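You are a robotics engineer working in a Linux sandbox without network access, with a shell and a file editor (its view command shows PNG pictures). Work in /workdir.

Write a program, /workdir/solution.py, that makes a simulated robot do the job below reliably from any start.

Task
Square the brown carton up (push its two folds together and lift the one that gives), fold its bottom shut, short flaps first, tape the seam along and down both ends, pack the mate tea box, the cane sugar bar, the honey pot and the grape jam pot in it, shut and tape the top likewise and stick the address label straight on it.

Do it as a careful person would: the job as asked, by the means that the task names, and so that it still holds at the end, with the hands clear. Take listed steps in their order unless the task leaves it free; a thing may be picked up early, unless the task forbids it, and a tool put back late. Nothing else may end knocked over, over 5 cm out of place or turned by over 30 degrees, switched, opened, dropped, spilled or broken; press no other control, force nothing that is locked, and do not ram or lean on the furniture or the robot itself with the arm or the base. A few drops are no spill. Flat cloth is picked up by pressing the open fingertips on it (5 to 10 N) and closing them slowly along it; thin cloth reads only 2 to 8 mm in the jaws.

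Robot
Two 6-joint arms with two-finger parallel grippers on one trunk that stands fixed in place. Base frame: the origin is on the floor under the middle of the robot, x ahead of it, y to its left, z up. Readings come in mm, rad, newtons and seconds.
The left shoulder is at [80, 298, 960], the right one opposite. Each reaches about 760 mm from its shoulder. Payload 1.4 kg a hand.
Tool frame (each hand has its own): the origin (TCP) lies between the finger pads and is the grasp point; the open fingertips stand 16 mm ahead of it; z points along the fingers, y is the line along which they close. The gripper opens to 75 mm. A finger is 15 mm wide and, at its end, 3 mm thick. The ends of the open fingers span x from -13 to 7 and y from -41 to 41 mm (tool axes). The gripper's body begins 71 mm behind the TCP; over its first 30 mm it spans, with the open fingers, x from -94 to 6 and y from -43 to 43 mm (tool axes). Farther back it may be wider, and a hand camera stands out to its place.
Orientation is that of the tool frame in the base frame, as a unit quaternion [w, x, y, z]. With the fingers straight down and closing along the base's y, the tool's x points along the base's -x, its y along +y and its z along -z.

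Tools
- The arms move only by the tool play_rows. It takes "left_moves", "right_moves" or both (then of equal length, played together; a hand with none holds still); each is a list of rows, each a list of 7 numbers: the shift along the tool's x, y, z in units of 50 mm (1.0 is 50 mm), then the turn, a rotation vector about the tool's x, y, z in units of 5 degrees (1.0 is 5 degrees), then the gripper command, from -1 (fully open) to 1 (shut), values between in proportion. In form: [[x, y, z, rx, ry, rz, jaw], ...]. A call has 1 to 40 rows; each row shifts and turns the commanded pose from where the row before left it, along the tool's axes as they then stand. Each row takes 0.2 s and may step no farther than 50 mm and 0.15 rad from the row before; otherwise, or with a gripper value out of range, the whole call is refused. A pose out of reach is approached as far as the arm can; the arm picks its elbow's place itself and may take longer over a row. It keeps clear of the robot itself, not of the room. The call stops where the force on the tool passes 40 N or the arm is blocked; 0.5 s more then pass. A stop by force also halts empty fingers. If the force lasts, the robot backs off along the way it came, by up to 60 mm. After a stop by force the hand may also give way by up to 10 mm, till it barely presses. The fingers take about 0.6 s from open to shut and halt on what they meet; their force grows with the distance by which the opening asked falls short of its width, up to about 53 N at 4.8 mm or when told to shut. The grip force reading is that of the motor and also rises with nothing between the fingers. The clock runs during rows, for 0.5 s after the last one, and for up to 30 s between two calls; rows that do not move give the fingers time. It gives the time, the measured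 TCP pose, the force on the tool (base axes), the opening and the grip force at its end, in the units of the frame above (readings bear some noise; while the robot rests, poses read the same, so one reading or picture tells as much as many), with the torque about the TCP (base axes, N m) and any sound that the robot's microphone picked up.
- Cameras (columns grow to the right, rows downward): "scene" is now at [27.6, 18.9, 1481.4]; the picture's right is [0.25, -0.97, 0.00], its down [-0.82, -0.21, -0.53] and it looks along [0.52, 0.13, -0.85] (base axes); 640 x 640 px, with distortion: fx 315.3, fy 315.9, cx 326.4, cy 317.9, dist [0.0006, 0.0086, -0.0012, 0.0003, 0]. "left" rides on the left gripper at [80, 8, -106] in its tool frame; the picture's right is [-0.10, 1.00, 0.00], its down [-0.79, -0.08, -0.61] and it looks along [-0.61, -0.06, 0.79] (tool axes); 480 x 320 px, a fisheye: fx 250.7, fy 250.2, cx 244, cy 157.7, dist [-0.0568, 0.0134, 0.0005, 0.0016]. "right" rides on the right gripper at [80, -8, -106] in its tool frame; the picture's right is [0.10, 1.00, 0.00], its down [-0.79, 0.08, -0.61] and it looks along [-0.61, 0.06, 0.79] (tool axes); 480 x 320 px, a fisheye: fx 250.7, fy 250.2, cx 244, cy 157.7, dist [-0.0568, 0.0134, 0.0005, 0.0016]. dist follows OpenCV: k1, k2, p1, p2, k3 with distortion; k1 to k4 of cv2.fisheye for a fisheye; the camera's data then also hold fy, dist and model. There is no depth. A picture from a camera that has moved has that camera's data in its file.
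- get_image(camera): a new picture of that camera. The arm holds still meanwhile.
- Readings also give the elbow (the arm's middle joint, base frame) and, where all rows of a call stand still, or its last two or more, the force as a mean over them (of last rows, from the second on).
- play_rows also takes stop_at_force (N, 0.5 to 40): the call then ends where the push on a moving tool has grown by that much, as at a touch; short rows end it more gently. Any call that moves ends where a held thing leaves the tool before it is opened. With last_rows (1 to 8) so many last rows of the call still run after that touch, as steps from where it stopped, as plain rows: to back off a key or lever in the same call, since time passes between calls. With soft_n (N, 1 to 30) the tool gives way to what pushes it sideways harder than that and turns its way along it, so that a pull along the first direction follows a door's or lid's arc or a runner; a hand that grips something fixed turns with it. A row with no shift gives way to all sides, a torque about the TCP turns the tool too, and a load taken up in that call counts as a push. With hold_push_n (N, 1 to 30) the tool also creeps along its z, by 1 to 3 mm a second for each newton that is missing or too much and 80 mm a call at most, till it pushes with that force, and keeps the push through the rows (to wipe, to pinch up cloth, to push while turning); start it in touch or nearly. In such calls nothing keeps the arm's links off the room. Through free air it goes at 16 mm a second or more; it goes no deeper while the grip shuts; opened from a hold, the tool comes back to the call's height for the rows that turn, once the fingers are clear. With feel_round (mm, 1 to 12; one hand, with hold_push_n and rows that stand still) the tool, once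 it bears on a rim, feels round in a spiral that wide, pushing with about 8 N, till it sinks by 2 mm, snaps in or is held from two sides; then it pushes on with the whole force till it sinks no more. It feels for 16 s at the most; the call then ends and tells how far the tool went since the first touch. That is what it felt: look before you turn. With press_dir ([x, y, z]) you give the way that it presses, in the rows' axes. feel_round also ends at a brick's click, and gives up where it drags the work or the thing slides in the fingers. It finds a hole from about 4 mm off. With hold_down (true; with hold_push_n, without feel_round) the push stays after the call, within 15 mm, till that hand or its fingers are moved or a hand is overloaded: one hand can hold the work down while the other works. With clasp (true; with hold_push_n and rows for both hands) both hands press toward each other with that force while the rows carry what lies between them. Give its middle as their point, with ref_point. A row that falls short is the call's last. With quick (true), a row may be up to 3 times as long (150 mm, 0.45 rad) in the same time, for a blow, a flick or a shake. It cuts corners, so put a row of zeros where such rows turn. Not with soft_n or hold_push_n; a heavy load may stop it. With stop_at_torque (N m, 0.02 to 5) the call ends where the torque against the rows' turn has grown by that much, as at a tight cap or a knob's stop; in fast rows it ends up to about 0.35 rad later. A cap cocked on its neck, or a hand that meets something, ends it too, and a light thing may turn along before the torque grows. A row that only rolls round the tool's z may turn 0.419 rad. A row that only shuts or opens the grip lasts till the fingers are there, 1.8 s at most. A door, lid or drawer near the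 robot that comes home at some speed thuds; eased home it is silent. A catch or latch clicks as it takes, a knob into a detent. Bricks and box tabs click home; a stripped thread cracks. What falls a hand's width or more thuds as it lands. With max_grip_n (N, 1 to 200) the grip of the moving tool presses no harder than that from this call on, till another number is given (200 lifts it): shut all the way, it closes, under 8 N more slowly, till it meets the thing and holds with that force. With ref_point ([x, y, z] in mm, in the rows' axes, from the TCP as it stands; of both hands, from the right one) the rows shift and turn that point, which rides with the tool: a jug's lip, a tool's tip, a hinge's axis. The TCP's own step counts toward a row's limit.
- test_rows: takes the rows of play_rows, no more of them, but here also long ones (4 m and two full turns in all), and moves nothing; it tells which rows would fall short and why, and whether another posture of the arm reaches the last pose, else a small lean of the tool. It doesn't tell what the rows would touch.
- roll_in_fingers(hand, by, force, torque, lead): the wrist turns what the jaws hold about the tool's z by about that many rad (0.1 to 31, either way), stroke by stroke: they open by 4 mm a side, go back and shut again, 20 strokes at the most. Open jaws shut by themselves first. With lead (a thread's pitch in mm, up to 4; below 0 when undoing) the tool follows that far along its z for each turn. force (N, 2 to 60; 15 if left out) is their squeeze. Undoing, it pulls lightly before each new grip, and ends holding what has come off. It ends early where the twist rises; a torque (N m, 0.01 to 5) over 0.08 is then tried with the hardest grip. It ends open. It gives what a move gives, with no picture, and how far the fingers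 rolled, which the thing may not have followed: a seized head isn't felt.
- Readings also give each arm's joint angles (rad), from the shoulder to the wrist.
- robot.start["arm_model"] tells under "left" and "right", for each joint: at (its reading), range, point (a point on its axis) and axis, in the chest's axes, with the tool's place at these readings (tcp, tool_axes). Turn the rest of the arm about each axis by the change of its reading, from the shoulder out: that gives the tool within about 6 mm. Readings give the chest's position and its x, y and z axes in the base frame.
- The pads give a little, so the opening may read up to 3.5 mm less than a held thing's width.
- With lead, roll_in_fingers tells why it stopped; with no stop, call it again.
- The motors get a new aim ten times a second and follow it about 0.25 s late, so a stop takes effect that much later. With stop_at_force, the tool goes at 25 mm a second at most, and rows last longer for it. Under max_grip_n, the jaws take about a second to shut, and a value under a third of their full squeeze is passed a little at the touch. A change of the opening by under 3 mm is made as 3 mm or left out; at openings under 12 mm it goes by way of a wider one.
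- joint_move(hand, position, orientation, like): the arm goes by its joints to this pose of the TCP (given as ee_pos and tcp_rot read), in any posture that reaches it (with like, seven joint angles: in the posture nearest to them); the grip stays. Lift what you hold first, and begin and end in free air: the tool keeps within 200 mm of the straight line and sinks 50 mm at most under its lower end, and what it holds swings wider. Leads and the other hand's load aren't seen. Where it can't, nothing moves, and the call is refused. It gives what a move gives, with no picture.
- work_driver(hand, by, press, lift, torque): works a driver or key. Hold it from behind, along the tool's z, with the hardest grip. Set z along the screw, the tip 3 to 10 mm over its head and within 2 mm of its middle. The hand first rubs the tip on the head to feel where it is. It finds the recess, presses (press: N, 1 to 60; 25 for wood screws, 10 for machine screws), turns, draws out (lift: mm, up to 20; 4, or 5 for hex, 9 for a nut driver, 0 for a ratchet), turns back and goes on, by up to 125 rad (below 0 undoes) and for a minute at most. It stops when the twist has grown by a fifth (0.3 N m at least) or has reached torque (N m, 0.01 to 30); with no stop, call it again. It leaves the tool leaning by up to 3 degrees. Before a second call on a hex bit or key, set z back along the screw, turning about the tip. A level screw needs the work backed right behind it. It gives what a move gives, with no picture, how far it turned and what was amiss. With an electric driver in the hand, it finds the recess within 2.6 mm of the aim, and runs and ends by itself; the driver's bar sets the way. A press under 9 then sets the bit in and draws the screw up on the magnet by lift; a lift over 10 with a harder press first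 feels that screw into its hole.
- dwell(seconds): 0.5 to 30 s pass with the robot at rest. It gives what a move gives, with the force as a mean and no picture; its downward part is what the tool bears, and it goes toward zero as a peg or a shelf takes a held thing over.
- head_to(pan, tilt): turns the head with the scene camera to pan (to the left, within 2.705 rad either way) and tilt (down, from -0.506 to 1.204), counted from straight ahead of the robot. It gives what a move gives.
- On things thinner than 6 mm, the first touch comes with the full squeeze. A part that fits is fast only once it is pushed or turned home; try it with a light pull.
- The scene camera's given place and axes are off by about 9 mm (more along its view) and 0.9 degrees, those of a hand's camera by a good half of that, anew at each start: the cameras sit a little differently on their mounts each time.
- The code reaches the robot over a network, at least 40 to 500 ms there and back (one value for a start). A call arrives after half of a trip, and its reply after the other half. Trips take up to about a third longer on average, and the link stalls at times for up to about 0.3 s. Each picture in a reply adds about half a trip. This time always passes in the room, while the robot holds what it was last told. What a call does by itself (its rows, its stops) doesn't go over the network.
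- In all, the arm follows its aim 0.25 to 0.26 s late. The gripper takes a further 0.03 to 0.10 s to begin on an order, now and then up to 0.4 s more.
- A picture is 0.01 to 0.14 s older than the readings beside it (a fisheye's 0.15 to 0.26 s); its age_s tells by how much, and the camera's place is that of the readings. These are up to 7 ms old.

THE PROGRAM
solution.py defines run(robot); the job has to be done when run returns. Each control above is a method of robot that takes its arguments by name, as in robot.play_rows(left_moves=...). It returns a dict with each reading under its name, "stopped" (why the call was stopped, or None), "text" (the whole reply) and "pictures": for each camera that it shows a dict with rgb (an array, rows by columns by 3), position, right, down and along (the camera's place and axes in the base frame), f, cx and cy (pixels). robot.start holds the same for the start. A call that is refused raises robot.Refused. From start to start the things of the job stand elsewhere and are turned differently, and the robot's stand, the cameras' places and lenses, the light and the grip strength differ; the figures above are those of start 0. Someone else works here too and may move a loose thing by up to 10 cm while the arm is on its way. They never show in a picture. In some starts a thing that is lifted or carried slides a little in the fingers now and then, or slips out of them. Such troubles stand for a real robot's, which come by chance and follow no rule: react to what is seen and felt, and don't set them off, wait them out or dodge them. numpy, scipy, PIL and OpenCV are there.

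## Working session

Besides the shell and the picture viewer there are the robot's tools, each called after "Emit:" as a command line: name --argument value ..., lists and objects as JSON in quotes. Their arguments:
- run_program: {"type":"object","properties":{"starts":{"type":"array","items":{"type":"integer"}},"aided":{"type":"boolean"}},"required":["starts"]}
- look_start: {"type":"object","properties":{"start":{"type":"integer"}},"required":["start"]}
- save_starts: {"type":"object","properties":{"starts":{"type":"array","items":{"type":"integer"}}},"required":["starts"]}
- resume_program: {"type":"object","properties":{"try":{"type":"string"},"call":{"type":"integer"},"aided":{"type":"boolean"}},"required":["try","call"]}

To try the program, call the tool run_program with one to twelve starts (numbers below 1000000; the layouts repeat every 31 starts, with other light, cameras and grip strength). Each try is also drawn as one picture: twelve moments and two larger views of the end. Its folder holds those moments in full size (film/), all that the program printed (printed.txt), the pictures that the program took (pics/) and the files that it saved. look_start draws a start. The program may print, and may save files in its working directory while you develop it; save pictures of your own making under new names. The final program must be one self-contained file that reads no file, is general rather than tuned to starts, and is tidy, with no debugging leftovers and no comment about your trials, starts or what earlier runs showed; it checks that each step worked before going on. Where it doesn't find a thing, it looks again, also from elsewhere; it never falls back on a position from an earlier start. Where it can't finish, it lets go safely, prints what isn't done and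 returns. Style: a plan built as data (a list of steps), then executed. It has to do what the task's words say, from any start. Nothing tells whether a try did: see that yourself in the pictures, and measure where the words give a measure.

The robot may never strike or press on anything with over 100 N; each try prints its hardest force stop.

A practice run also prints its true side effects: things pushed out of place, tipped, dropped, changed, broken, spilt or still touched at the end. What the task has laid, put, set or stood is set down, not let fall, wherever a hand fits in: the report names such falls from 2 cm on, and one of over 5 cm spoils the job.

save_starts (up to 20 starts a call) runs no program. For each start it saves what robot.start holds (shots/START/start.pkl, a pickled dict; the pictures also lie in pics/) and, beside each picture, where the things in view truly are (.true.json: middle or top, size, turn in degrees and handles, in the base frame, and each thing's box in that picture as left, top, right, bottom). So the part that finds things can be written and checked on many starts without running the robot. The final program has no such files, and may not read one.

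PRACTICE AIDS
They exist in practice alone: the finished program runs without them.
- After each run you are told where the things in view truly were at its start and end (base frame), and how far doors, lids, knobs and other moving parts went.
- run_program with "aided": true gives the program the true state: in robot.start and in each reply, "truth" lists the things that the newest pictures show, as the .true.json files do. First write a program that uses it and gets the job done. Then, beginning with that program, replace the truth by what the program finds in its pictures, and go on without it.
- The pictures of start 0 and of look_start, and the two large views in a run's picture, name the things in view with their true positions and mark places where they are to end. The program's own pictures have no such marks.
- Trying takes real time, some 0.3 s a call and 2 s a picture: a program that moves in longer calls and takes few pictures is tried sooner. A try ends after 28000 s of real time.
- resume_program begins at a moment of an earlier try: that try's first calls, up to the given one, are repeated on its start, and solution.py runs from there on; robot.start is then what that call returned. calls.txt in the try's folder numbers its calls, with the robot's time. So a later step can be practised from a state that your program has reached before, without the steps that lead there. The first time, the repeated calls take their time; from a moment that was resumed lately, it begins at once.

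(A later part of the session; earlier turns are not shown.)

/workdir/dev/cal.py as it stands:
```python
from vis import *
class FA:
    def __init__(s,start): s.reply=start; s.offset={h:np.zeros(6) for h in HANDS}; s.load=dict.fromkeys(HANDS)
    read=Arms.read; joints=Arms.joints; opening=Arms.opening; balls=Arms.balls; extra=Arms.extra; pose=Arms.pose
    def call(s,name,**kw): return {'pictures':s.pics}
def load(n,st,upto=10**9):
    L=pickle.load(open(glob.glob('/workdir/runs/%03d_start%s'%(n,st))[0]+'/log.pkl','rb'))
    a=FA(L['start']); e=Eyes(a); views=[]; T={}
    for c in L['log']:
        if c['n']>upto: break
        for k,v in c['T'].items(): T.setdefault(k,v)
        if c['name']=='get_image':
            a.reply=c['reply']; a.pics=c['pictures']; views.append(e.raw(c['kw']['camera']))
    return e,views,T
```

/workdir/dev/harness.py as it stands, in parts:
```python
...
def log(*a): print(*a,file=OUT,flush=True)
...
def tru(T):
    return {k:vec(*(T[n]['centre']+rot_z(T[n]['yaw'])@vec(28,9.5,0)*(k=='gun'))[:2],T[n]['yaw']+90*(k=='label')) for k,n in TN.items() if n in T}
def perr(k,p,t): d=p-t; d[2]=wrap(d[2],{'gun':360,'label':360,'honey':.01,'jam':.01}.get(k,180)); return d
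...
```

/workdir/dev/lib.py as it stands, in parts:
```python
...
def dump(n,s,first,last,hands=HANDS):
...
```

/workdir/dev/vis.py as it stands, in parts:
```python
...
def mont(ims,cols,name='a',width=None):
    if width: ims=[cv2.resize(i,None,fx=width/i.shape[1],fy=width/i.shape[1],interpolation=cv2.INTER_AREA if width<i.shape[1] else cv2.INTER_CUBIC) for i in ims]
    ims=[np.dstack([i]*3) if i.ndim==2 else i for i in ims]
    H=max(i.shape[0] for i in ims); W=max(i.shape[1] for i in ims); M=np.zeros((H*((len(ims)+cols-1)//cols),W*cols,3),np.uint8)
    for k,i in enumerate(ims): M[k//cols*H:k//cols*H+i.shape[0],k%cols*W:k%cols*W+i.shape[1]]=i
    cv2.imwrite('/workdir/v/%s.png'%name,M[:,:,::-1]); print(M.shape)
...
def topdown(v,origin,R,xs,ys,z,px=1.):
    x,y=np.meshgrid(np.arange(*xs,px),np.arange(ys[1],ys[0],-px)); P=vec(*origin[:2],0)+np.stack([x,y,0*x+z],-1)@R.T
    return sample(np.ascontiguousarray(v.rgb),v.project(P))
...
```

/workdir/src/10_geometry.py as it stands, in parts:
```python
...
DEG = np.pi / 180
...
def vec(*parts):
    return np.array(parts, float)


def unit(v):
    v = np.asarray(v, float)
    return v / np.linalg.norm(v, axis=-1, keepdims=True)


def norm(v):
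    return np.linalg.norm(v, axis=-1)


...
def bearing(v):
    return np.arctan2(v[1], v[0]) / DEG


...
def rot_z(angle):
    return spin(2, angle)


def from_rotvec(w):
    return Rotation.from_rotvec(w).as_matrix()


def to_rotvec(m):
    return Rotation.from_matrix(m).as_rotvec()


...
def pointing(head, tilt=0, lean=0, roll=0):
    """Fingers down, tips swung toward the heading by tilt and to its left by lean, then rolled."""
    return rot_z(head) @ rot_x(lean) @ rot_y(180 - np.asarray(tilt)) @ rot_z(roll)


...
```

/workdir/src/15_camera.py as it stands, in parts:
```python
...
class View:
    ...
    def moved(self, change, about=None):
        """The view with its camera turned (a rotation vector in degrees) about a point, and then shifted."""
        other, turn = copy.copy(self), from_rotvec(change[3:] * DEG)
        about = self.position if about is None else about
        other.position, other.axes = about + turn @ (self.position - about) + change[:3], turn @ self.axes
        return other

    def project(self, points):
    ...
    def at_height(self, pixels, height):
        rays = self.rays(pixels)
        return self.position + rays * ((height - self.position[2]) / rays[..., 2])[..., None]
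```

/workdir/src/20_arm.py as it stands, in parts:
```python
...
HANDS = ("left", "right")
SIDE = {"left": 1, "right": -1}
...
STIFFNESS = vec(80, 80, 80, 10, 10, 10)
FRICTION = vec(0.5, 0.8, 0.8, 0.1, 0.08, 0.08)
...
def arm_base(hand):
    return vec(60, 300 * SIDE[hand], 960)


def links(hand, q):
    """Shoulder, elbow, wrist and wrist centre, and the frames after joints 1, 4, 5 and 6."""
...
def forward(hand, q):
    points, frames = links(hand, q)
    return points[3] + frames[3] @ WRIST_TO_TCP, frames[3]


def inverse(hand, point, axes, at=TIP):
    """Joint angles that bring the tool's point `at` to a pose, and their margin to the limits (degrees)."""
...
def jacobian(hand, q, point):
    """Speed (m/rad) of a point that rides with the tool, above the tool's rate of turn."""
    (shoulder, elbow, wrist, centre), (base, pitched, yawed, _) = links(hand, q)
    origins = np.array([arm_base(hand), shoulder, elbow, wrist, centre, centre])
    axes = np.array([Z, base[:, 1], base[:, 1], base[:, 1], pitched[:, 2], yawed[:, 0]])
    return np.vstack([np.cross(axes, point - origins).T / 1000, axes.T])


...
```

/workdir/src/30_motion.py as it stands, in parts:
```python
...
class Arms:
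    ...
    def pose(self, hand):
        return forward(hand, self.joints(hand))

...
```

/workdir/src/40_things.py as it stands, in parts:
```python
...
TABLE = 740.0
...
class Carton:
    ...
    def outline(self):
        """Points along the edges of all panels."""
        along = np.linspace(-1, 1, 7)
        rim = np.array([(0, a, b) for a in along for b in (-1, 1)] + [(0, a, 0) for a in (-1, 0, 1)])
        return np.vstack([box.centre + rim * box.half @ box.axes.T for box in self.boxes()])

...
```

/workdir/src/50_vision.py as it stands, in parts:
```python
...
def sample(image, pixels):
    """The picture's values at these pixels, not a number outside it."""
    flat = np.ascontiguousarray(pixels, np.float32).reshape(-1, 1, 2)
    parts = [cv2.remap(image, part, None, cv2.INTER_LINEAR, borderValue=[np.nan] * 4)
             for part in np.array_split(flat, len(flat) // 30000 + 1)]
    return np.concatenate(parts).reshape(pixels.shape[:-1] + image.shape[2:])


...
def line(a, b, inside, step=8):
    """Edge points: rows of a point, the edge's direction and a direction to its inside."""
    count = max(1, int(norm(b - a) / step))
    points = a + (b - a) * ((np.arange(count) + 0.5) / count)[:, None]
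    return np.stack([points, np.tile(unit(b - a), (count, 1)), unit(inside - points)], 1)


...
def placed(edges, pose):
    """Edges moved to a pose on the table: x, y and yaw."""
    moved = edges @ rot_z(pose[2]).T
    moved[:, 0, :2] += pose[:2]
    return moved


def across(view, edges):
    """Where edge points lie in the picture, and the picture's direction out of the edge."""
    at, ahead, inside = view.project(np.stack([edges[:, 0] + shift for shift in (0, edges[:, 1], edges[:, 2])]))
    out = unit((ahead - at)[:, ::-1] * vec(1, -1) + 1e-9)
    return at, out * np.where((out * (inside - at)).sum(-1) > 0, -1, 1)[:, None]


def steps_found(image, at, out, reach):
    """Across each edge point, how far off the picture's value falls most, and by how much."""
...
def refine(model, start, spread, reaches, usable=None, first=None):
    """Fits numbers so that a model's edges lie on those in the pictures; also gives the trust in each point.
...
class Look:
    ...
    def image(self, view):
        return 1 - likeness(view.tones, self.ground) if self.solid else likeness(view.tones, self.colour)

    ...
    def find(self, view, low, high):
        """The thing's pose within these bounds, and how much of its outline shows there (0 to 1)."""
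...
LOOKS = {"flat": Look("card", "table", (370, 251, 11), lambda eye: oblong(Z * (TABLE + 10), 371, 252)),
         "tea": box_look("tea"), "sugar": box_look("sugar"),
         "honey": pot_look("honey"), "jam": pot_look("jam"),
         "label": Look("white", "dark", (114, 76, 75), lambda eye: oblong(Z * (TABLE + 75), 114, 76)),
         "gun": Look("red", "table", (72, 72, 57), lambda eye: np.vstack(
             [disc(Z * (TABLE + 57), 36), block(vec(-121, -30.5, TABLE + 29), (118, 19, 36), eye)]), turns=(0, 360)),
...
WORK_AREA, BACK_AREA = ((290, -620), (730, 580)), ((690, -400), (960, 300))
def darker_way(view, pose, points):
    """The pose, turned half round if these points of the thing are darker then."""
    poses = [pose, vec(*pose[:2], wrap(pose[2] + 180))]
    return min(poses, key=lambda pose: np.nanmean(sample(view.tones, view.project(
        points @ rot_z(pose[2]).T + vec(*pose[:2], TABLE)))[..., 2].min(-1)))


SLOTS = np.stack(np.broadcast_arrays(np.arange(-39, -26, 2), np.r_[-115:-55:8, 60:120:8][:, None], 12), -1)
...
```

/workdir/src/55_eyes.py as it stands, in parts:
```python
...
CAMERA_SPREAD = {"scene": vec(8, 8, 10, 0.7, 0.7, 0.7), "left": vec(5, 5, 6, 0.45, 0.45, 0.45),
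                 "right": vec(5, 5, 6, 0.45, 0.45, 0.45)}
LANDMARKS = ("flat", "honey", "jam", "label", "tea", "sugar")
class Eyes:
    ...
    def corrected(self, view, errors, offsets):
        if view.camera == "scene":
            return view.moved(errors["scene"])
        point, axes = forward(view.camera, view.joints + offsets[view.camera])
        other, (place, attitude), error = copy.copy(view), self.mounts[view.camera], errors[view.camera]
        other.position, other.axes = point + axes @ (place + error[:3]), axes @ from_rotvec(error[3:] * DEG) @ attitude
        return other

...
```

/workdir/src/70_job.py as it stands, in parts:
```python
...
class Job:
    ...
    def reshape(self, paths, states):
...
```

```bash
cd /workdir/dev; cat > t2.py <<'EOF'
from cal import *
import sys
def flat_edges(eye):
    E=[]; mid=Z*(TABLE+6)
    for s in (1,-1):
        near=s*eye[1]>126
        E.append(line(vec(-180,s*126.5,TABLE+(0 if near else 4)),vec(32 if near else -40,s*126.5,TABLE+(0 if near else 4)),mid))
        E.append(line(vec(40 if near else -30,s*126.5,TABLE+(9 if near else 13)),vec(180,s*126.5,TABLE+(9 if near else 13)),mid))
        near=s*eye[0]>186
        E.append(line(vec(s*186,-46,TABLE+(1 if near else 11+2*s)),vec(s*186,46,TABLE+(1 if near else 11+2*s)),mid))
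        for k in (1,-1): E.append(line(vec(s*183,k*56,TABLE+(1 if near else 11+2*s)),vec(s*183,k*120,TABLE+(1 if near else 11+2*s)),mid))
    return np.vstack(E)
LOOKS['flat'].edges=flat_edges
if __name__=='__main__':
    e,views,T=load(60,8); t=tru(T); ims=[]
    for v in [views[i] for i in (2,5,7,9,10,12)]:
        v=e.corrected(v,e.errors,e.arms.offset); rgb=np.where(np.isnan(v.tones),np.nan,v.rgb/np.float32(100)).astype(np.float32)
        E={k:placed(LOOKS[k].outline(v,t[k]),t[k]) for k in LANDMARKS}
        x,tr=refine(lambda x:[(v.moved(x),LOOKS[k].image(v),E[k]) for k in E],np.zeros(6),(10,10,10,3,3,3),(25,16,10,6,4))
        x,tr=refine(lambda x:[(v.moved(x),rgb,E[k]) for k in E],np.zeros(6),(10,10,10,3,3,3),(3,2,2),first=x); print(x,tr.mean())
        w=v.moved(x); I=topdown(w,t['flat'],rot_z(t['flat'][2]),(-200,200),(-140,140),745,.8).astype(np.uint8)
        for p in E['flat'][:,0]:
            q=(w.at_height(w.project(p),745)-vec(*t['flat'][:2],0))@rot_z(t['flat'][2]); cv2.circle(I,(int((q[0]+200)/.8),int((140-q[1])/.8)),0,(0,0,255))
        ims.append(I)
    mont(ims,2)
EOF
OMP_NUM_THREADS=1 python3 t2.py
```

```text
[-5.6 -0.7 -9.4  0.2 -3.9 -2. ] 0.28035204699828004
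[ 5.2 -7.9 -4.1  1.8  0.5 -3.1] 0.2675674105741206
[  6.3  -2.7 -16.7   1.2   3.   -1.3] 0.19697960587507768
[17.7 -4.1 -6.3 -2.1 -0.1 -2.1] 0.38081666345881054
[ 7.6  4.1 -4.4 -0.8  2.8 -2. ] 0.17395447209838624
[ 12.3  -1.1 -17.4  -2.4  -0.7  -1.3] 0.5076543467736315
(1050, 1000, 3)
```

View /workdir/v/a.png

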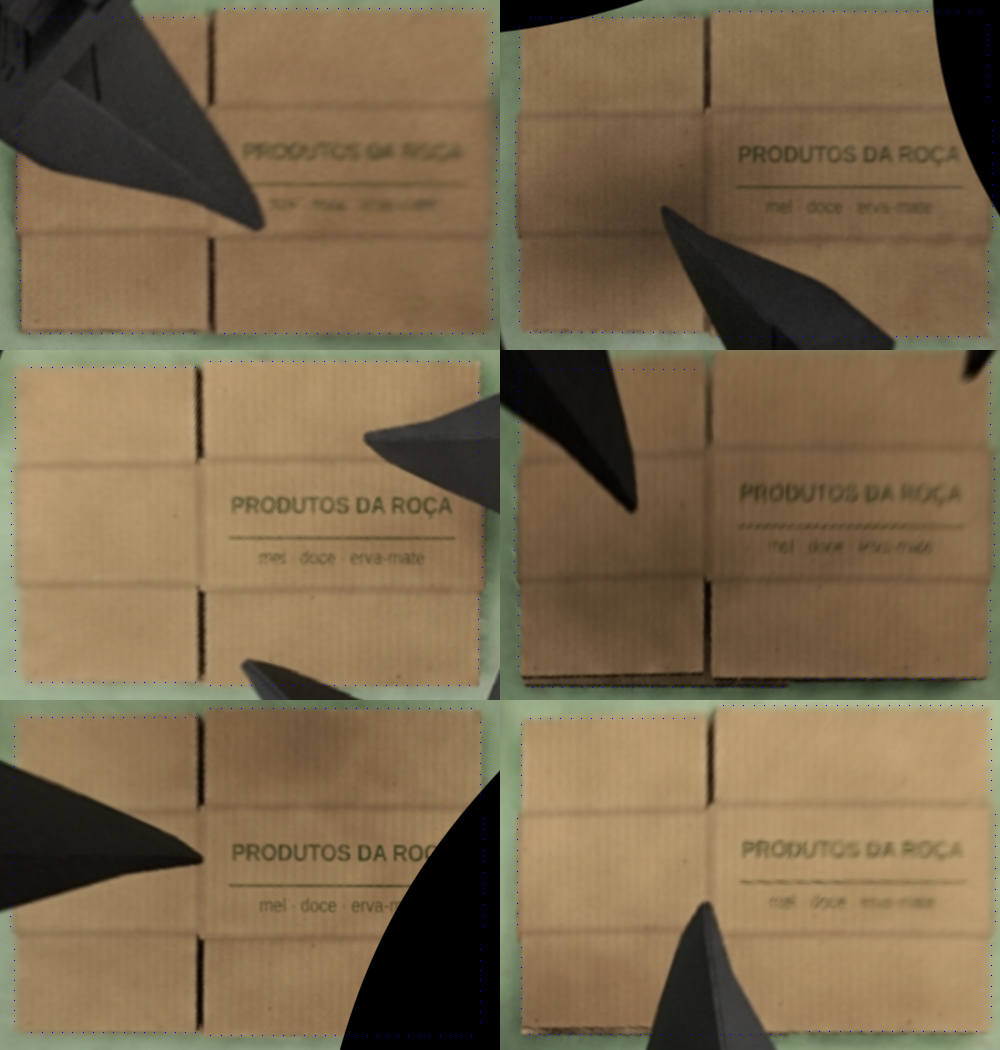

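```bash
cd /workdir/dev; cat > t3.py <<'EOF'
from t2 import *
def per_view(n,st):
    e,views,T=load(n,st); t=tru(T); out=[]
    L=[c for c in RUN(n,st)]; prev={}; gi=[]
    for i,c in enumerate(L):
        if c['name']=='get_image': gi.append(i)
    for v,i in zip(views,gi):
        w=e.corrected(v,e.errors,e.arms.offset); rgb=np.where(np.isnan(v.tones),np.nan,v.rgb/np.float32(100)).astype(np.float32)
        E={k:placed(LOOKS[k].outline(w,t[k]),t[k]) for k in LANDMARKS}
        E={k:ed[(ed[:,0]-w.position)@w.axes[:,2]>40] for k,ed in E.items()}; E={k:ed for k,ed in E.items() if len(ed)}
        x,tr=refine(lambda x:[(w.moved(x),LOOKS[k].image(v),E[k]) for k in E],np.zeros(6),(12,12,12,3,3,3),(30,22,16,10,6,4))
        x,tr=refine(lambda x:[(w.moved(x),rgb,E[k]) for k in E],np.zeros(6),(30,30,30,8,8,8),(3,2,2),first=x)
        ed=np.vstack(list(E.values())); at,o=across(w.moved(x),ed); off,_=steps_found(rgb,at,o,2)
        J=np.column_stack([((w.moved(x+d).project(ed[:,0])-at)*o).sum(-1)*100 for d in np.eye(6)/100])
        names=np.concatenate([[k]*len(E[k]) for k in E]); dist=norm(ed[:,0]-w.position)
        aim=None
        if v.camera!='scene': aim=inverse(v.camera,*L[i]['aim'][v.camera],at=0)[0]
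        u=w.moved(x); out.append(dict(cam=v.camera,q=getattr(v,'joints',None),aim=aim,pos=u.position,axes=u.axes,x=x,H=J.T*tr@J,n=tr.sum(),bias={k:(np.sum((off*tr)[names==k]),tr[names==k].sum()) for k in E}))
    return dict(views=out,mounts=e.mounts)
if __name__=='__main__':
    for a in sys.argv[1:]:
        n,st=a.split('_'); pickle.dump(per_view(int(n),st),open('/tmp/pv_%s.pkl'%a,'wb'))
EOF
(OMP_NUM_THREADS=1 python3 t3.py 59_8 59_10 60_8 60_12 &  OMP_NUM_THREADS=1 python3 t3.py 59_16 59_20 60_13 60_18; wait)
cat > t4.py <<'EOF'
from cal import *
D={f[8:-4]:pickle.load(open(f,'rb')) for f in sorted(glob.glob('/tmp/pv_*'))}
for k,d in D.items():
    for cams in (('scene',),HANDS):
        print(k,cams[0],*['%s %.2f'%(n,sum(v['bias'].get(n,(0,0))[0] for v in d['views'] if v['cam'] in cams)/max(1,sum(v['bias'].get(n,(0,0))[1] for v in d['views'] if v['cam'] in cams))) for n in LANDMARKS],d['views'][0]['x'] if cams[0]=='scene' else '')
def grav(h,q):
    (s,el,w,c),(b,p,y,ax)=links(h,q); tq=np.zeros(6)
    for m,pt,upto in((14,(s+el)/2,2),(12,(el+w)/2,3),(4,(w+c)/2,4),(4,c,5),(8,c+ax@vec(10,0,70),6)):
        tq[:upto]+=(jacobian(h,q,pt)[:3].T@(-Z*m))[:upto]
    return tq
def fit(d,h,terms):
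    V=[v for v in d['views'] if v['cam']==h and v['n']>40]; place,att=d['mounts'][h]
    F=[np.array([dict(g=grav(h,v['q'])/vec(9,5,3,1,1,1),s=np.tanh(grav(h,v['q'])/.05),l=np.tanh((v['aim']-v['q'])*STIFFNESS/FRICTION*2))[t] for t in terms]).reshape(-1,6) for v in V]
    Ws=[np.linalg.cholesky(np.linalg.inv(np.linalg.inv(v['H']/8+np.eye(6)*1e-5)+np.diag(np.repeat([.7,.1],3)**2))).T for v in V]
    def res(x,raw=False):
        r=[]
        for v,f,W in zip(V,F,Ws):
            p,R=forward(h,v['q']+(x[:6]+(x[12:].reshape(-1,6)*f).sum(0))*DEG); dd=np.r_[p+R@(place+x[6:9])-v['pos'],to_rotvec(R@from_rotvec(x[9:12]*DEG)@att@v['axes'].T)/DEG]
            r.append(dd if raw else W@dd)
        return np.array(r) if raw else np.r_[np.ravel(r),x[:6]/3,x[6:9]/5,x[9:12]/.5,x[12:]/1.5]
    s=least_squares(res,np.zeros(12+6*len(terms)),loss='soft_l1'); return s,len(V),np.median(abs(res(s.x,1)),0)*1.48
if __name__=='__main__':
  for k,d in D.items():
    if k[:2]=='59':
      for h in HANDS:
        for terms in ('','g','s','l'):
            s,n,r=fit(d,h,terms); print(k,h[0],'%2s'%terms,n,'cost %.0f'%s.cost,s.x[:6],s.x[6:9],s.x[12:] if terms else r)
EOF
OMP_NUM_THREADS=1 python3 t4.py
```

```text
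59_10 scene flat -0.01 honey 0.20 jam 0.17 label 0.13 tea -0.25 sugar -0.10 [15.7 -0.1 21.9 -0.1  1.   0.2]
59_10 left flat -0.08 honey 0.24 jam 0.19 label 0.18 tea -0.18 sugar -0.18 
59_16 scene flat -0.06 honey 0.41 jam 0.30 label 0.31 tea -0.24 sugar -0.23 [ 1.4 11.3  9.6 -0.9  1.  -0. ]
59_16 left flat -0.10 honey 0.21 jam 0.18 label 0.16 tea -0.23 sugar -0.14 
59_20 scene flat -0.16 honey 0.23 jam 0.13 label 0.31 tea -0.29 sugar -0.18 [ 1.2  5.6  6.3 -0.3  0.   0.1]
59_20 left flat -0.08 honey 0.18 jam 0.19 label 0.22 tea -0.29 sugar -0.17 
59_8 scene flat -0.07 honey 0.24 jam 0.25 label 0.17 tea -0.22 sugar -0.34 [14.1  1.8  2.2 -0.8  0.7 -0.6]
59_8 left flat -0.10 honey 0.17 jam 0.20 label 0.13 tea -0.24 sugar -0.13 
60_12 scene flat -0.03 honey 0.28 jam 0.25 label 0.19 tea -0.06 sugar -0.14 [ 0.9 -2.5 11.2  0.4  0.1 -0.6]
60_12 left flat -0.06 honey 0.15 jam 0.23 label 0.23 tea -0.19 sugar -0.08 
60_13 scene flat -0.03 honey 0.19 jam 0.19 label 0.15 tea -0.10 sugar -0.10 [-3.5 -5.7  7.7 -0.1  0.3 -0.7]
60_13 left flat -0.05 honey 0.28 jam 0.23 label 0.14 tea -0.13 sugar -0.23 
60_18 scene flat -0.11 honey 0.29 jam 0.18 label 0.20 tea -0.19 sugar -0.15 [-8.3  5.9  9.6 -0.4  0.5  0.4]
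60_18 left flat -0.08 honey 0.23 jam 0.12 label 0.26 tea -0.41 sugar -0.04 
60_8 scene flat -0.03 honey 0.20 jam 0.27 label 0.18 tea -0.15 sugar -0.30 [11.9  3.6 -1.  -1.   0.4 -0.6]
60_8 left flat -0.11 honey 0.15 jam 0.27 label 0.20 tea -0.23 sugar -0.16 
59_10 l    26 cost 129 [ 1.6  2.6 -3.6  4.3 -1.7  0.9] [-0.4 -0.5 -0.8] [5.6 4.8 2.8 0.2 0.7 0.3]
59_10 l  g 26 cost 92 [ 1.5  2.7 -3.1  4.3 -1.7  0.8] [0.2 0.2 1.9] [-0.  -0.2 -0.3  1.2 -0.3  0.5]
59_10 l  s 26 cost 106 [ 1.6  2.  -3.   4.3 -1.7  0.8] [-0.2 -0.1  0.7] [-0.   0.4 -0.6  0.4 -0.   0. ]
59_10 l  l 26 cost 109 [ 1.5  2.8 -3.7  4.4 -1.5  0.8] [ 0.2  0.5 -1.5] [-0.3 -0.2 -0.  -0.2  0.  -0.1]
59_10 r    26 cost 64 [ 0.1  0.7 -0.6  0.6 -1.1 -0.3] [  2.8  -4.1 -11.1] [2.6 3.1 3.7 0.4 0.7 0.3]
59_10 r  g 26 cost 58 [ 0.2  0.4 -0.4  0.9 -1.1 -0.3] [ 2.9 -4.  -8.8] [ 0.   0.1 -0.3  0.6 -0.2  0. ]
59_10 r  s 26 cost 59 [ 0.2  0.6 -0.5  0.6 -1.1 -0.3] [  2.8  -3.9 -10.8] [ 0.   0.1 -0.1  0.1 -0.1  0. ]
59_10 r  l 26 cost 56 [ 0.2  0.8 -0.7  0.7 -1.1 -0.3] [  3.2  -4.1 -11.1] [-0.2  0.   0.1 -0.1 -0.  -0.1]
59_16 l    26 cost 56 [-0.1 -0.8  1.2 -1.7  0.1  0.7] [-3.8  0.3  8.7] [2.4 2.5 1.5 0.3 0.4 0.3]
59_16 l  g 26 cost 38 [-0.  -2.5  1.6 -1.8  0.   0.8] [-4.7  0.3 10.8] [ 0.   0.5  0.   0.4  0.4 -0.4]
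59_16 l  s 26 cost 53 [-0.  -0.7  1.  -1.7  0.1  0.7] [-3.9  0.2  9.4] [ 0.  -0.2  0.2  0.1  0.1 -0. ]
59_16 l  l 26 cost 51 [ 0.  -0.7  1.3 -1.7  0.1  0.7] [-4.   0.   8.3] [-0.1  0.1 -0.  -0.1  0.1  0. ]
59_16 r    26 cost 85 [ 1.7 -1.4  2.2 -3.3 -2.8 -0. ] [ 7.   3.2 -4.9] [3.9 1.8 3.4 0.3 0.9 0.3]
59_16 r  g 26 cost 65 [ 1.7 -3.1  2.3 -3.7 -2.8 -0.1] [ 6.1  3.2 -4.5] [0.  0.6 0.3 0.1 0.2 0.1]
59_16 r  s 26 cost 84 [ 1.7 -1.2  1.8 -3.3 -2.9 -0. ] [ 7.   3.2 -4.5] [-0.  -0.3  0.4  0.   0.   0.1]
59_16 r  l 26 cost 75 [ 1.8 -1.6  2.3 -3.3 -2.8  0. ] [ 6.9  3.3 -4.4] [-0.1  0.2  0.  -0.1 -0.1 -0.2]
59_20 l    26 cost 47 [ 0.4 -0.5  0.9 -1.6 -1.5  0.6] [0.7 0.1 1.5] [2.  2.6 1.8 0.3 0.4 0.3]
59_20 l  g 26 cost 27 [ 0.4 -2.4  1.6 -1.6 -1.5  0.7] [-0.3  0.5  4.5] [-0.   0.6 -0.1  0.4  1.3 -0.5]
59_20 l  s 26 cost 40 [ 0.4 -0.5  0.8 -1.5 -1.5  0.6] [0.8 0.3 2.3] [ 0.  -0.1  0.2  0.1  0.2  0. ]
59_20 l  l 26 cost 44 [ 0.4 -0.4  0.9 -1.6 -1.5  0.6] [0.8 0.2 1. ] [-0.1  0.1  0.   0.1 -0.1  0. ]
59_20 r    25 cost 52 [ 0.1 -0.2  0.5 -0.9 -0.3 -0.3] [ 2.6  2.7 -9.7] [2.7 3.7 2.6 0.4 0.6 0.3]
59_20 r  g 25 cost 42 [ 0.1 -1.4  0.8 -1.  -0.4 -0.3] [ 2.   2.6 -7.7] [-0.   0.4 -0.   0.4 -0.1  0. ]
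59_20 r  s 25 cost 51 [ 0.1 -0.1  0.4 -0.9 -0.3 -0.3] [ 2.7  2.7 -9.7] [ 0.  -0.   0.1  0.1 -0.1  0.1]
59_20 r  l 25 cost 43 [ 0.2 -0.2  0.6 -0.9 -0.3 -0.3] [ 2.7  2.5 -9.5] [-0.2  0.1  0.   0.1 -0.1 -0.1]
59_8 l    26 cost 61 [-0.3  0.4 -0.5  0.1  0.6  3.8] [0.1 1.3 3.9] [3.3 3.  1.9 0.4 0.8 0.2]
59_8 l  g 26 cost 52 [-0.2 -0.5 -0.1 -0.   0.5  3.8] [-0.4  1.1  5. ] [-0.   0.3 -0.1  0.5 -0.1 -0.2]
59_8 l  s 26 cost 56 [-0.3  0.2 -0.3  0.1  0.5  3.8] [0.1 1.1 4.4] [-0.   0.1 -0.1  0.1 -0.  -0. ]
59_8 l  l 26 cost 56 [-0.2  0.4 -0.5  0.1  0.5  3.7] [0.3 1.1 3.7] [-0.1 -0.  -0.1 -0.1 -0.   0. ]
59_8 r    26 cost 109 [-0.6  1.9 -2.4  3.4 -1.   1.3] [-11.4  -0.3   8.1] [3.4 3.7 2.2 0.5 0.7 0.3]
59_8 r  g 26 cost 80 [-0.6  2.3 -3.1  4.  -1.1  1.3] [-10.3  -0.   12.1] [ 0.  -0.2 -0.   1.1 -0.6 -0.5]
59_8 r  s 26 cost 92 [-0.6  1.5 -1.9  3.2 -1.   1.3] [-11.4   0.4   9. ] [ 0.   0.3 -0.4  0.3 -0.2 -0.1]
59_8 r  l 26 cost 102 [-0.6  2.1 -2.6  3.5 -1.   1.3] [-10.9  -0.4   7.9] [-0.1 -0.2 -0.1 -0.2 -0.1 -0. ]
```

```bash
cd /workdir/dev; cat > t5.py <<'EOF'
from t4 import *
O=[]
for k,d in D.items():
    if k=='60_8': continue
    for h in HANDS:
        s,n,r=fit(d,h,''); O.append((h,s.x[:6])); print(k,h[0],s.x[:12])
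rnd=np.random.default_rng(0)
def rms(p,t,l,r,hd):
    E=[]
    for h,o in O:
        q,m=inverse(h,vec(p[0],p[1]*SIDE[h],p[2]),pointing(hd*SIDE[h],t,l*SIDE[h],r),at=0); E.append(forward(h,q+o*DEG)[0]-forward(h,q)[0])
    return np.array(E),m
for p in ((300,300,800),(400,300,800),(500,300,800),(400,300,950),(500,300,950),(450,0,800),(450,0,900),(550,0,900)):
    print(p,*[(t,np.sqrt((rms(p,t,0,0,bearing(vec(p[0]-60,p[1]-300)))[0]**2).mean(0))) for t in (0,30,60)])
A=np.array([o*(vec(1,1,1,1,1,1) if h=='left' else vec(-1,1,1,1,-1,-1)) for h,o in O]); print(A.mean(0)); w,V=np.linalg.eigh(A.T@A/len(A)); np.set_printoptions(precision=2); print(np.sqrt(w)); print(V.T)
EOF
OMP_NUM_THREADS=1 python3 t5.py
```

```text
59_10 scene flat -0.01 honey 0.20 jam 0.17 label 0.13 tea -0.25 sugar -0.10 [15.7 -0.1 21.9 -0.1  1.   0.2]
59_10 left flat -0.08 honey 0.24 jam 0.19 label 0.18 tea -0.18 sugar -0.18 
59_16 scene flat -0.06 honey 0.41 jam 0.30 label 0.31 tea -0.24 sugar -0.23 [ 1.4 11.3  9.6 -0.9  1.  -0. ]
59_16 left flat -0.10 honey 0.21 jam 0.18 label 0.16 tea -0.23 sugar -0.14 
59_20 scene flat -0.16 honey 0.23 jam 0.13 label 0.31 tea -0.29 sugar -0.18 [ 1.2  5.6  6.3 -0.3  0.   0.1]
59_20 left flat -0.08 honey 0.18 jam 0.19 label 0.22 tea -0.29 sugar -0.17 
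59_8 scene flat -0.07 honey 0.24 jam 0.25 label 0.17 tea -0.22 sugar -0.34 [14.1  1.8  2.2 -0.8  0.7 -0.6]
59_8 left flat -0.10 honey 0.17 jam 0.20 label 0.13 tea -0.24 sugar -0.13 
60_12 scene flat -0.03 honey 0.28 jam 0.25 label 0.19 tea -0.06 sugar -0.14 [ 0.9 -2.5 11.2  0.4  0.1 -0.6]
60_12 left flat -0.06 honey 0.15 jam 0.23 label 0.23 tea -0.19 sugar -0.08 
60_13 scene flat -0.03 honey 0.19 jam 0.19 label 0.15 tea -0.10 sugar -0.10 [-3.5 -5.7  7.7 -0.1  0.3 -0.7]
60_13 left flat -0.05 honey 0.28 jam 0.23 label 0.14 tea -0.13 sugar -0.23 
60_18 scene flat -0.11 honey 0.29 jam 0.18 label 0.20 tea -0.19 sugar -0.15 [-8.3  5.9  9.6 -0.4  0.5  0.4]
60_18 left flat -0.08 honey 0.23 jam 0.12 label 0.26 tea -0.41 sugar -0.04 
60_8 scene flat -0.03 honey 0.20 jam 0.27 label 0.18 tea -0.15 sugar -0.30 [11.9  3.6 -1.  -1.   0.4 -0.6]
60_8 left flat -0.11 honey 0.15 jam 0.27 label 0.20 tea -0.23 sugar -0.16 
59_10 l [ 1.6  2.6 -3.6  4.3 -1.7  0.9 -0.4 -0.5 -0.8 -0.5 -0.1  0. ]
59_10 r [  0.1   0.7  -0.6   0.6  -1.1  -0.3   2.8  -4.1 -11.1  -0.3  -0.4   0.1]
59_16 l [-0.1 -0.8  1.2 -1.7  0.1  0.7 -3.8  0.3  8.7 -0.5 -0.6  0. ]
59_16 r [ 1.7 -1.4  2.2 -3.3 -2.8 -0.   7.   3.2 -4.9  0.  -0.6 -0.1]
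59_20 l [ 0.4 -0.5  0.9 -1.6 -1.5  0.6  0.7  0.1  1.5 -0.2 -0.4  0. ]
59_20 r [ 0.1 -0.2  0.5 -0.9 -0.3 -0.3  2.6  2.7 -9.7 -0.1  0.1 -0.1]
59_8 l [-0.3  0.4 -0.5  0.1  0.6  3.8  0.1  1.3  3.9 -0.2  0.2  0. ]
59_8 r [ -0.6   1.9  -2.4   3.4  -1.    1.3 -11.4  -0.3   8.1  -0.    0.    0. ]
60_12 l [ -1.5  -2.4   4.1  -7.2   1.4  -0.6   5.3  -2.  -10.9  -0.3  -0.3   0. ]
60_12 r [-0.5  1.4 -2.6  4.3  0.  -3.1 -4.7  2.7  6.4  0.7  0.1 -0.1]
60_13 l [ 1.2 -0.6  1.8 -3.7 -3.5 -1.5 -6.6 -2.1  3.2 -0.2 -0.  -0. ]
60_13 r [-0.4  1.1 -2.9  5.1 -0.7 -1.3 -7.2 -0.6 10.2  0.1  0.2 -0. ]
60_18 l [-0.2  0.8 -1.2  1.4  1.4  1.1 -8.2 -2.7  3.3  0.3 -0.4  0.1]
60_18 r [-0.7 -0.2  1.1 -0.9  0.2  5.2 -0.2  5.5 -4.4 -0.1  0.  -0. ]
(300, 300, 800) (0, array([3.1, 3.4, 3.2])) (30, array([2.3, 3.4, 1.3])) (60, array([ 2.4,  3.4, 12.1]))
(400, 300, 800) (0, array([4.1, 3.8, 2.7])) (30, array([2.4, 3.8, 3. ])) (60, array([2.8, 3.8, 9.7]))
(500, 300, 800) (0, array([6.5, 4.7, 2.7])) (30, array([3.2, 4.7, 4.3])) (60, array([2.2, 4.7, 9.7]))
(400, 300, 950) (0, array([5.5, 3.8, 3.7])) (30, array([4.1, 3.8, 1.7])) (60, array([1.5, 3.8, 3. ]))
(500, 300, 950) (0, array([9.8, 4.7, 2.6])) (30, array([4.5, 4.7, 2.8])) (60, array([1.7, 4.7, 5.4]))
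(450, 0, 800) (0, array([ 5.4, 10.2,  2.9])) (30, array([1.8, 6.4, 4.9])) (60, array([4.2, 3.7, 9.9]))
(450, 0, 900) (0, array([5.3, 9.8, 2.8])) (30, array([2.1, 6.7, 3.9])) (60, array([4.2, 3.7, 7.3]))
(550, 0, 900) (0, array([6.2, 9.3, 2.8])) (30, array([3.9, 8.9, 5.6])) (60, array([3.4, 5.4, 8.5]))
[ 0.1  0.2 -0.1 -0.   0.2  0.2]
[0.09 0.17 0.48 1.53 2.02 4.3 ]
[[-0.46  0.59  0.6   0.22 -0.18  0.01]
 [ 0.76  0.07  0.54  0.18  0.28  0.11]
 [-0.2  -0.74  0.32  0.51 -0.2  -0.01]
 [ 0.27  0.01  0.01 -0.19 -0.82  0.47]
 [-0.28 -0.11  0.04 -0.11  0.42  0.85]
 [-0.12 -0.29  0.5  -0.78  0.02 -0.21]]
```

```bash
cd /workdir/dev; sed -i 's/^for k,d in D.items():$/for k,d in ({}).items():/' t4.py; cat > t.py <<'EOF'
from t2 import *
import t4
def basis(h):
    q=inverse(h,vec(360,300*SIDE[h],850),pointing(0,22),at=0)[0]; return np.linalg.inv(jacobian(h,q,forward(h,q)[0]))*np.repeat((.001,DEG),3)
B={h:basis(h) for h in HANDS}
def calib(e,views,poses,nuis=(1.5,.25),pin=False,sp=(2.7,3.5,2.5,2.3,2.3,2.3)):
    n=len(views); k=30+3*len(poses)
    def unpack(x):
        s=x[:30].reshape(5,6); return dict(zip(CAMERA_SPREAD,s)),{h:B[h]@a for h,a in zip(HANDS,s[3:])},dict(zip(poses,x[30:k].reshape(-1,3))),x[k:].reshape(-1,6)
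    x=start=np.r_[np.zeros(30),np.ravel(list(poses.values())),np.zeros(6*n)]
    spread=np.r_[np.ravel(list(CAMERA_SPREAD.values())),np.tile(sp,2),np.tile((.5,.5,.3) if pin else (40,40,5),len(poses)),[1e-3]*6,np.tile(np.repeat(nuis,3),n-1)]
    for fine,reaches in ((0,(32,22,14,9,6,4)),(1,(3,2))):
        sights=[[(name,np.where(np.isnan(view.tones),np.nan,view.rgb/np.float32(100)).astype(np.float32) if fine else LOOKS[name].image(view),LOOKS[name].outline(view,pose)) for name,pose in poses.items()
            if not np.isnan(sample(view.tones,view.project(vec(*pose[:2],TABLE)))).any() or name=='flat'] for view in views]
        def model(x):
            er,of,pl,nu=unpack(x)
            return [(true,image,placed(edges,pl[name])) for true,seen in zip((e.corrected(v,er,of).moved(u) for v,u in zip(views,nu)),sights) for name,image,edges in seen]
        x,trust=refine(model,start,spread,reaches,first=x)
    return x,trust,unpack(x)
if __name__=='__main__':
  for st in sys.argv[1:]:
    e,views,T=load(60,st); t=tru(T); views=views[:-1]
    poses={k:LOOKS[k].find(views[0],*WORK_AREA)[0] for k in LANDMARKS}; poses['flat']=darker_way(views[0],poses['flat'],SLOTS)
    for nm,ps,kw in (('true',{k:t[k] for k in LANDMARKS},dict(pin=True)),('nuis',poses,{}),('big',poses,dict(nuis=(2.5,.4)))):
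        t0=time.time(); x,tr,(er,of,pl,nu)=calib(e,views,ps,**kw)
        print(st,nm,'%.2f'%tr.mean(),'S',x[:6],'m',x[6:9],x[12:15],'L',x[18:24],'R',x[24:30])
        if nm!='true': print('     ',*[k[:2]+str(perr(k,pl[k],t[k]).round().astype(int)) for k in LANDMARKS])
EOF
(OMP_NUM_THREADS=1 python3 t.py 8 12 > /tmp/a.txt &  OMP_NUM_THREADS=1 python3 t.py 13 18 > /tmp/b.txt; wait); cat /tmp/a.txt /tmp/b.txt
```

```text
8 true 0.40 S [ 7.7 -1.5 -2.  -0.7  0.2 -0.4] m [-0.   0.6  4.4] [-8.5  1.  10.5] L [ 2.   3.3  0.4  1.9  0.  -3.2] R [-2.9 -5.7 -0.7 -0.1  2.9 -2.4]
8 nuis 0.41 S [ 3.9 -1.1  6.6 -0.5  0.6 -1.1] m [1.6 0.7 1.6] [-7.3  0.2  5.8] L [ 1.2  0.3 -0.2  1.9  0.4 -3.8] R [-7.6 -4.8 -3.1  0.1  3.4 -2.9]
      fl[-8 -3 -1] ho[-12  -6   0] ja[-12  -6   0] la[-4 -3 -1] te[-4  2 -1] su[-2  0 -1]
8 big 0.41 S [ 4.2 -0.3  6.1 -0.6  0.6 -0.8] m [1.9 0.7 1.6] [-7.1  0.1  6.8] L [ 0.9  2.1 -0.1  2.1  0.3 -3.5] R [-4.4 -3.6 -1.9  0.1  3.3 -2.6]
      fl[-6 -1  0] ho[-9 -4  0] ja[-9 -3  0] la[-4  1  0] te[-4  4 -1] su[-3  2 -1]
12 true 0.43 S [-1.1 -0.5 10.8  0.3 -0.1 -0.7] m [  2.8  -1.2 -15.5] [-3.   1.6  6.2] L [ 4.  -5.2 -3.4  0.8 -5.3 -0.7] R [-1.7 -6.2  0.6 -1.2  3.2  2.1]
12 nuis 0.47 S [ 3.5  0.3 12.4  0.3 -0.1 -2.7] m [  0.9  -2.2 -10.7] [-1.3  1.4  3.7] L [ 13.9 -10.9   0.6   1.3  -6.3  -2.6] R [ -4.8 -15.3  -1.   -1.1   3.5   0.1]
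      fl[  4 -16  -2] ho[ -3 -12   0] ja[ -4 -20   0] la[ 17 -19  -2] te[ 16 -11  -2] su[ 25 -16  -1]
12 big 0.48 S [ 2.4  1.2 13.1  0.4 -0.  -2.1] m [  1.4  -1.3 -10.9] [-1.5  1.3  4.9] L [ 8.6 -7.8 -0.8  1.5 -6.2 -1.9] R [ -2.2 -11.1   0.2  -1.1   3.4   0.8]
      fl[ 4 -9 -1] ho[-2 -8  0] ja[ -2 -13   0] la[ 12 -11  -2] te[12 -5 -2] su[17 -9 -1]
13 true 0.40 S [-3.9 -5.   8.  -0.2  0.3 -0.7] m [-5.9 -2.   2.7] [-4.6 -0.9  6.8] L [ 3.7 -5.8 -2.9 -3.6 -2.6  1.1] R [-4.2 -6.3  0.9 -1.4  3.3  0.4]
13 nuis 0.42 S [-4.  -7.1  9.2 -0.2  0.3 -1.8] m [-5.7 -2.3  5.4] [-3.6 -1.1  2.1] L [  7.8 -11.8  -0.6  -3.4  -3.1  -0.2] R [ -9.7 -12.2  -2.9  -1.3   3.6  -1. ]
      fl[ -2 -12  -2] ho[ -6 -11   0] ja[ -7 -13   0] la[ 5 -9 -1] te[10 -9 -2] su[  6 -12   0]
13 big 0.44 S [-3.1 -5.9  8.1 -0.2  0.3 -1.3] m [-5.3 -1.8  4.6] [-3.5 -1.5  4.3] L [ 5.1 -8.2 -1.8 -3.2 -3.3  0.4] R [-5.5 -9.4 -1.1 -1.5  3.5 -0.5]
      fl[ 1 -7 -1] ho[-3 -6  0] ja[-3 -7  0] la[ 4 -5  0] te[ 7 -5 -1] su[ 4 -7  0]
18 true 0.42 S [-8.9  3.5  7.5 -0.2  0.4  0.5] m [-7.3 -3.4  2.9] [ 0.8  5.9 -3. ] L [ 2.4  3.6  0.3  1.7  1.1 -0.5] R [-1.6  1.1 -2.2  2.   0.1 -5.3]
18 nuis 0.44 S [-7.   2.2 14.   0.   0.7  0.9] m [-6.9 -3.1  1.4] [-0.   6.1 -1.7] L [ 0.7  6.2 -0.6  1.7  1.3 -0.1] R [-0.6  3.4 -1.7  2.1 -0.1 -4.9]
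      fl[0 6 1] ho[0 3 0] ja[-1  5  0] la[-3  7  1] te[-3 10  1] su[-3 11  1]
18 big 0.44 S [-6.5  1.5 14.2  0.1  0.7  0.9] m [-7.1 -3.2  1.5] [-0.4  6.1 -1.5] L [ 1.3  5.7 -0.4  1.7  1.3 -0.1] R [-0.6  2.9 -1.4  2.2 -0.1 -5. ]
      fl[1 5 1] ho[1 2 0] ja[0 4 0] la[-2  6  1] te[-2  9  1] su[-2 11  1]
```

```bash
cd /workdir/dev; cat > t5.py <<'EOF'
from t4 import *
from t import B
np.set_printoptions(precision=2)
A=[]
for k,d in D.items():
    for h in HANDS:
        V=[v for v in d['views'] if v['cam']==h and v['n']>40]; place,att=d['mounts'][h]; rows=[]
        for v in V:
            W=np.linalg.cholesky(np.linalg.inv(np.linalg.inv(v['H']/8+np.eye(6)*1e-5)+np.diag(np.repeat([.7,.1],3)**2))).T
            p,R=forward(h,v['q']); c=p+R@place; J=jacobian(h,v['q'],c)*np.repeat((1000,57.3),3)[:,None]
            y=np.r_[v['pos']-c,to_rotvec(v['axes']@(R@att).T)/DEG]
            M=np.zeros((6,6)); M[:3,:3]=R; M[3:,3:]=R
            g=grav(h,v['q']); (s,el,w,ce),_=links(h,v['q'])
            geo=np.zeros((6,8)); geo[:3,:3]=np.eye(3); geo[:3,3]=unit(el-s); geo[:3,4]=unit(w-el); geo[:3,5]=unit(ce-w)
            for i in (0,1): geo[:3,6+i]=np.cross(np.eye(3)[i],c-arm_base(h))*DEG; geo[3+i,6+i]=1
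            rows.append(dict(W=W,y=y,off=J@B[h],mount=M,g=J*g*DEG,s=J*np.tanh(g/.03)*DEG,l=J*np.tanh((v['aim']-v['q'])*STIFFNESS/FRICTION*2)*DEG,geo=geo,base=geo[:,:3]*vec(1,SIDE[h],1),links=geo[:,3:6],tilt=geo[:,6:]*vec(SIDE[h],1),
                scale=np.r_[(c-vec(450,0,740)),0,0,0][:,None]/100,mz=M[:,:3]*vec(1,SIDE[h],1)))
        A.append(rows)
PR=dict(off=(4,4,4,2.5,2.5,2.5),mount=(5,5,6,.4,.4,.4),g=[1]*6,s=[.5]*6,l=[.3]*6,base=[5]*3,links=[3]*3,tilt=[.5]*2,scale=[1],mz=[5]*3)
def solve(per,glob):
    n=sum(len(PR[t]) for t in per); m=sum(len(PR[t]) for t in glob); N=n*len(A)+m; Xs=[];Ys=[]
    for i,rows in enumerate(A):
        for r in rows:
            x=np.zeros((6,N)); x[:,i*n:i*n+n]=np.hstack([r[t]*PR[t] for t in per])
            if glob: x[:,-m:]=np.hstack([r[t]*PR[t] for t in glob])
            Xs.append(r['W']@x); Ys.append(r['W']@r['y'])
    Xs=np.vstack(Xs); Ys=np.concatenate(Ys); w=np.ones(len(Ys))
    for _ in range(8):
        H=Xs.T*w@Xs+np.eye(N); x=np.linalg.solve(H,Xs.T*w@Ys); r=Xs@x-Ys; w=1/(1+r**2/4)
    cost=(4*np.log(1+r**2/4)).sum()+x@x; o=[]; k=N-m
    for t in glob: o.append('%s %s'%(t,x[k:k+len(PR[t])]*PR[t])); k+=len(PR[t])
    P=x[:N-m].reshape(len(A),n)*np.concatenate([PR[t] for t in per])
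    print(per[2:],glob,'cost %.0f ev %.0f'%(cost,cost+np.linalg.slogdet(H)[1]),*o); return P
for per,glob in (([],[]),([],['g']),([],['s']),([],['l']),([],['g','s','l']),([],['g','s','l','base','tilt']),([],['g','s','l','links','scale']),(['base'],['g','s','l']),(['links'],['g','s','l']),(['tilt'],['g','s','l'])): P=solve(['off','mount']+per,glob)
P=solve(['off','mount'],['g','s','l']); np.set_printoptions(precision=1); print(P[::2].mean(0),P[1::2].mean(0),P.std(0),sep='\n')
EOF
OMP_NUM_THREADS=1 python3 t5.py
```

```text
[] [] cost 1904 ev 2767
[] ['g'] cost 1756 ev 2653 g [ 0.    0.06 -0.07  0.63  0.15 -0.66]
[] ['s'] cost 1833 ev 2721 s [ 0.   -0.01 -0.04  0.15  0.   -0.04]
[] ['l'] cost 1835 ev 2733 l [-0.16 -0.03 -0.05 -0.09 -0.02 -0.05]
[] ['g', 's', 'l'] cost 1684 ev 2637 g [ 0.    0.07 -0.05  0.52  0.01  0.28] s [ 0.   -0.54  0.11  0.05  0.05 -0.11] l [-0.14 -0.04 -0.05 -0.04 -0.03 -0.06]
[] ['g', 's', 'l', 'base', 'tilt'] cost 1556 ev 2536 g [0.   0.06 0.01 0.44 0.75 0.24] s [ 0.   -0.07  0.25  0.04  0.04 -0.08] l [-0.13 -0.04 -0.04 -0.01 -0.05 -0.04] base [ 1.   -0.55  0.6 ] tilt [-0.03 -0.74]
[] ['g', 's', 'l', 'links', 'scale'] cost 1641 ev 2611 g [ 0.    0.08 -0.05  0.42  0.21  0.26] s [ 0.   -0.61  0.31  0.04  0.06 -0.11] l [-0.12 -0.04 -0.03 -0.03 -0.03 -0.05] links [ 1.45  0.5  -0.83] scale [-0.58]
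['base'] ['g', 's', 'l'] cost 1086 ev 2191 g [ 0.    0.09 -0.02  0.44  0.18  0.4 ] s [ 0.   -0.66  0.35  0.04  0.07 -0.13] l [-0.12 -0.05 -0.04 -0.04 -0.04 -0.06]
['links'] ['g', 's', 'l'] cost 1401 ev 2448 g [ 0.    0.07 -0.05  0.54  0.08  0.35] s [ 0.   -0.56  0.23  0.05  0.06 -0.12] l [-0.13 -0.05 -0.04 -0.06 -0.02 -0.06]
['tilt'] ['g', 's', 'l'] cost 1517 ev 2547 g [ 0.    0.05 -0.03  0.49  0.5   0.14] s [ 0.   -0.14  0.25  0.05  0.05 -0.08] l [-0.13 -0.04 -0.03 -0.04 -0.04 -0.04]
[] ['g', 's', 'l'] cost 1684 ev 2637 g [ 0.    0.07 -0.05  0.52  0.01  0.28] s [ 0.   -0.54  0.11  0.05  0.05 -0.11] l [-0.14 -0.04 -0.05 -0.04 -0.03 -0.06]
[ 0.8  0.6  0.2  0.1 -1.1 -1.  -2.  -0.5  3.  -0.2 -0.1  0. ]
[-1.8 -2.3  1.1 -0.6  1.2 -0.7 -2.4  0.8  2.9  0.1 -0.1 -0. ]
[2.  3.3 1.8 1.6 2.6 1.9 5.1 2.3 7.1 0.3 0.2 0.1]
```

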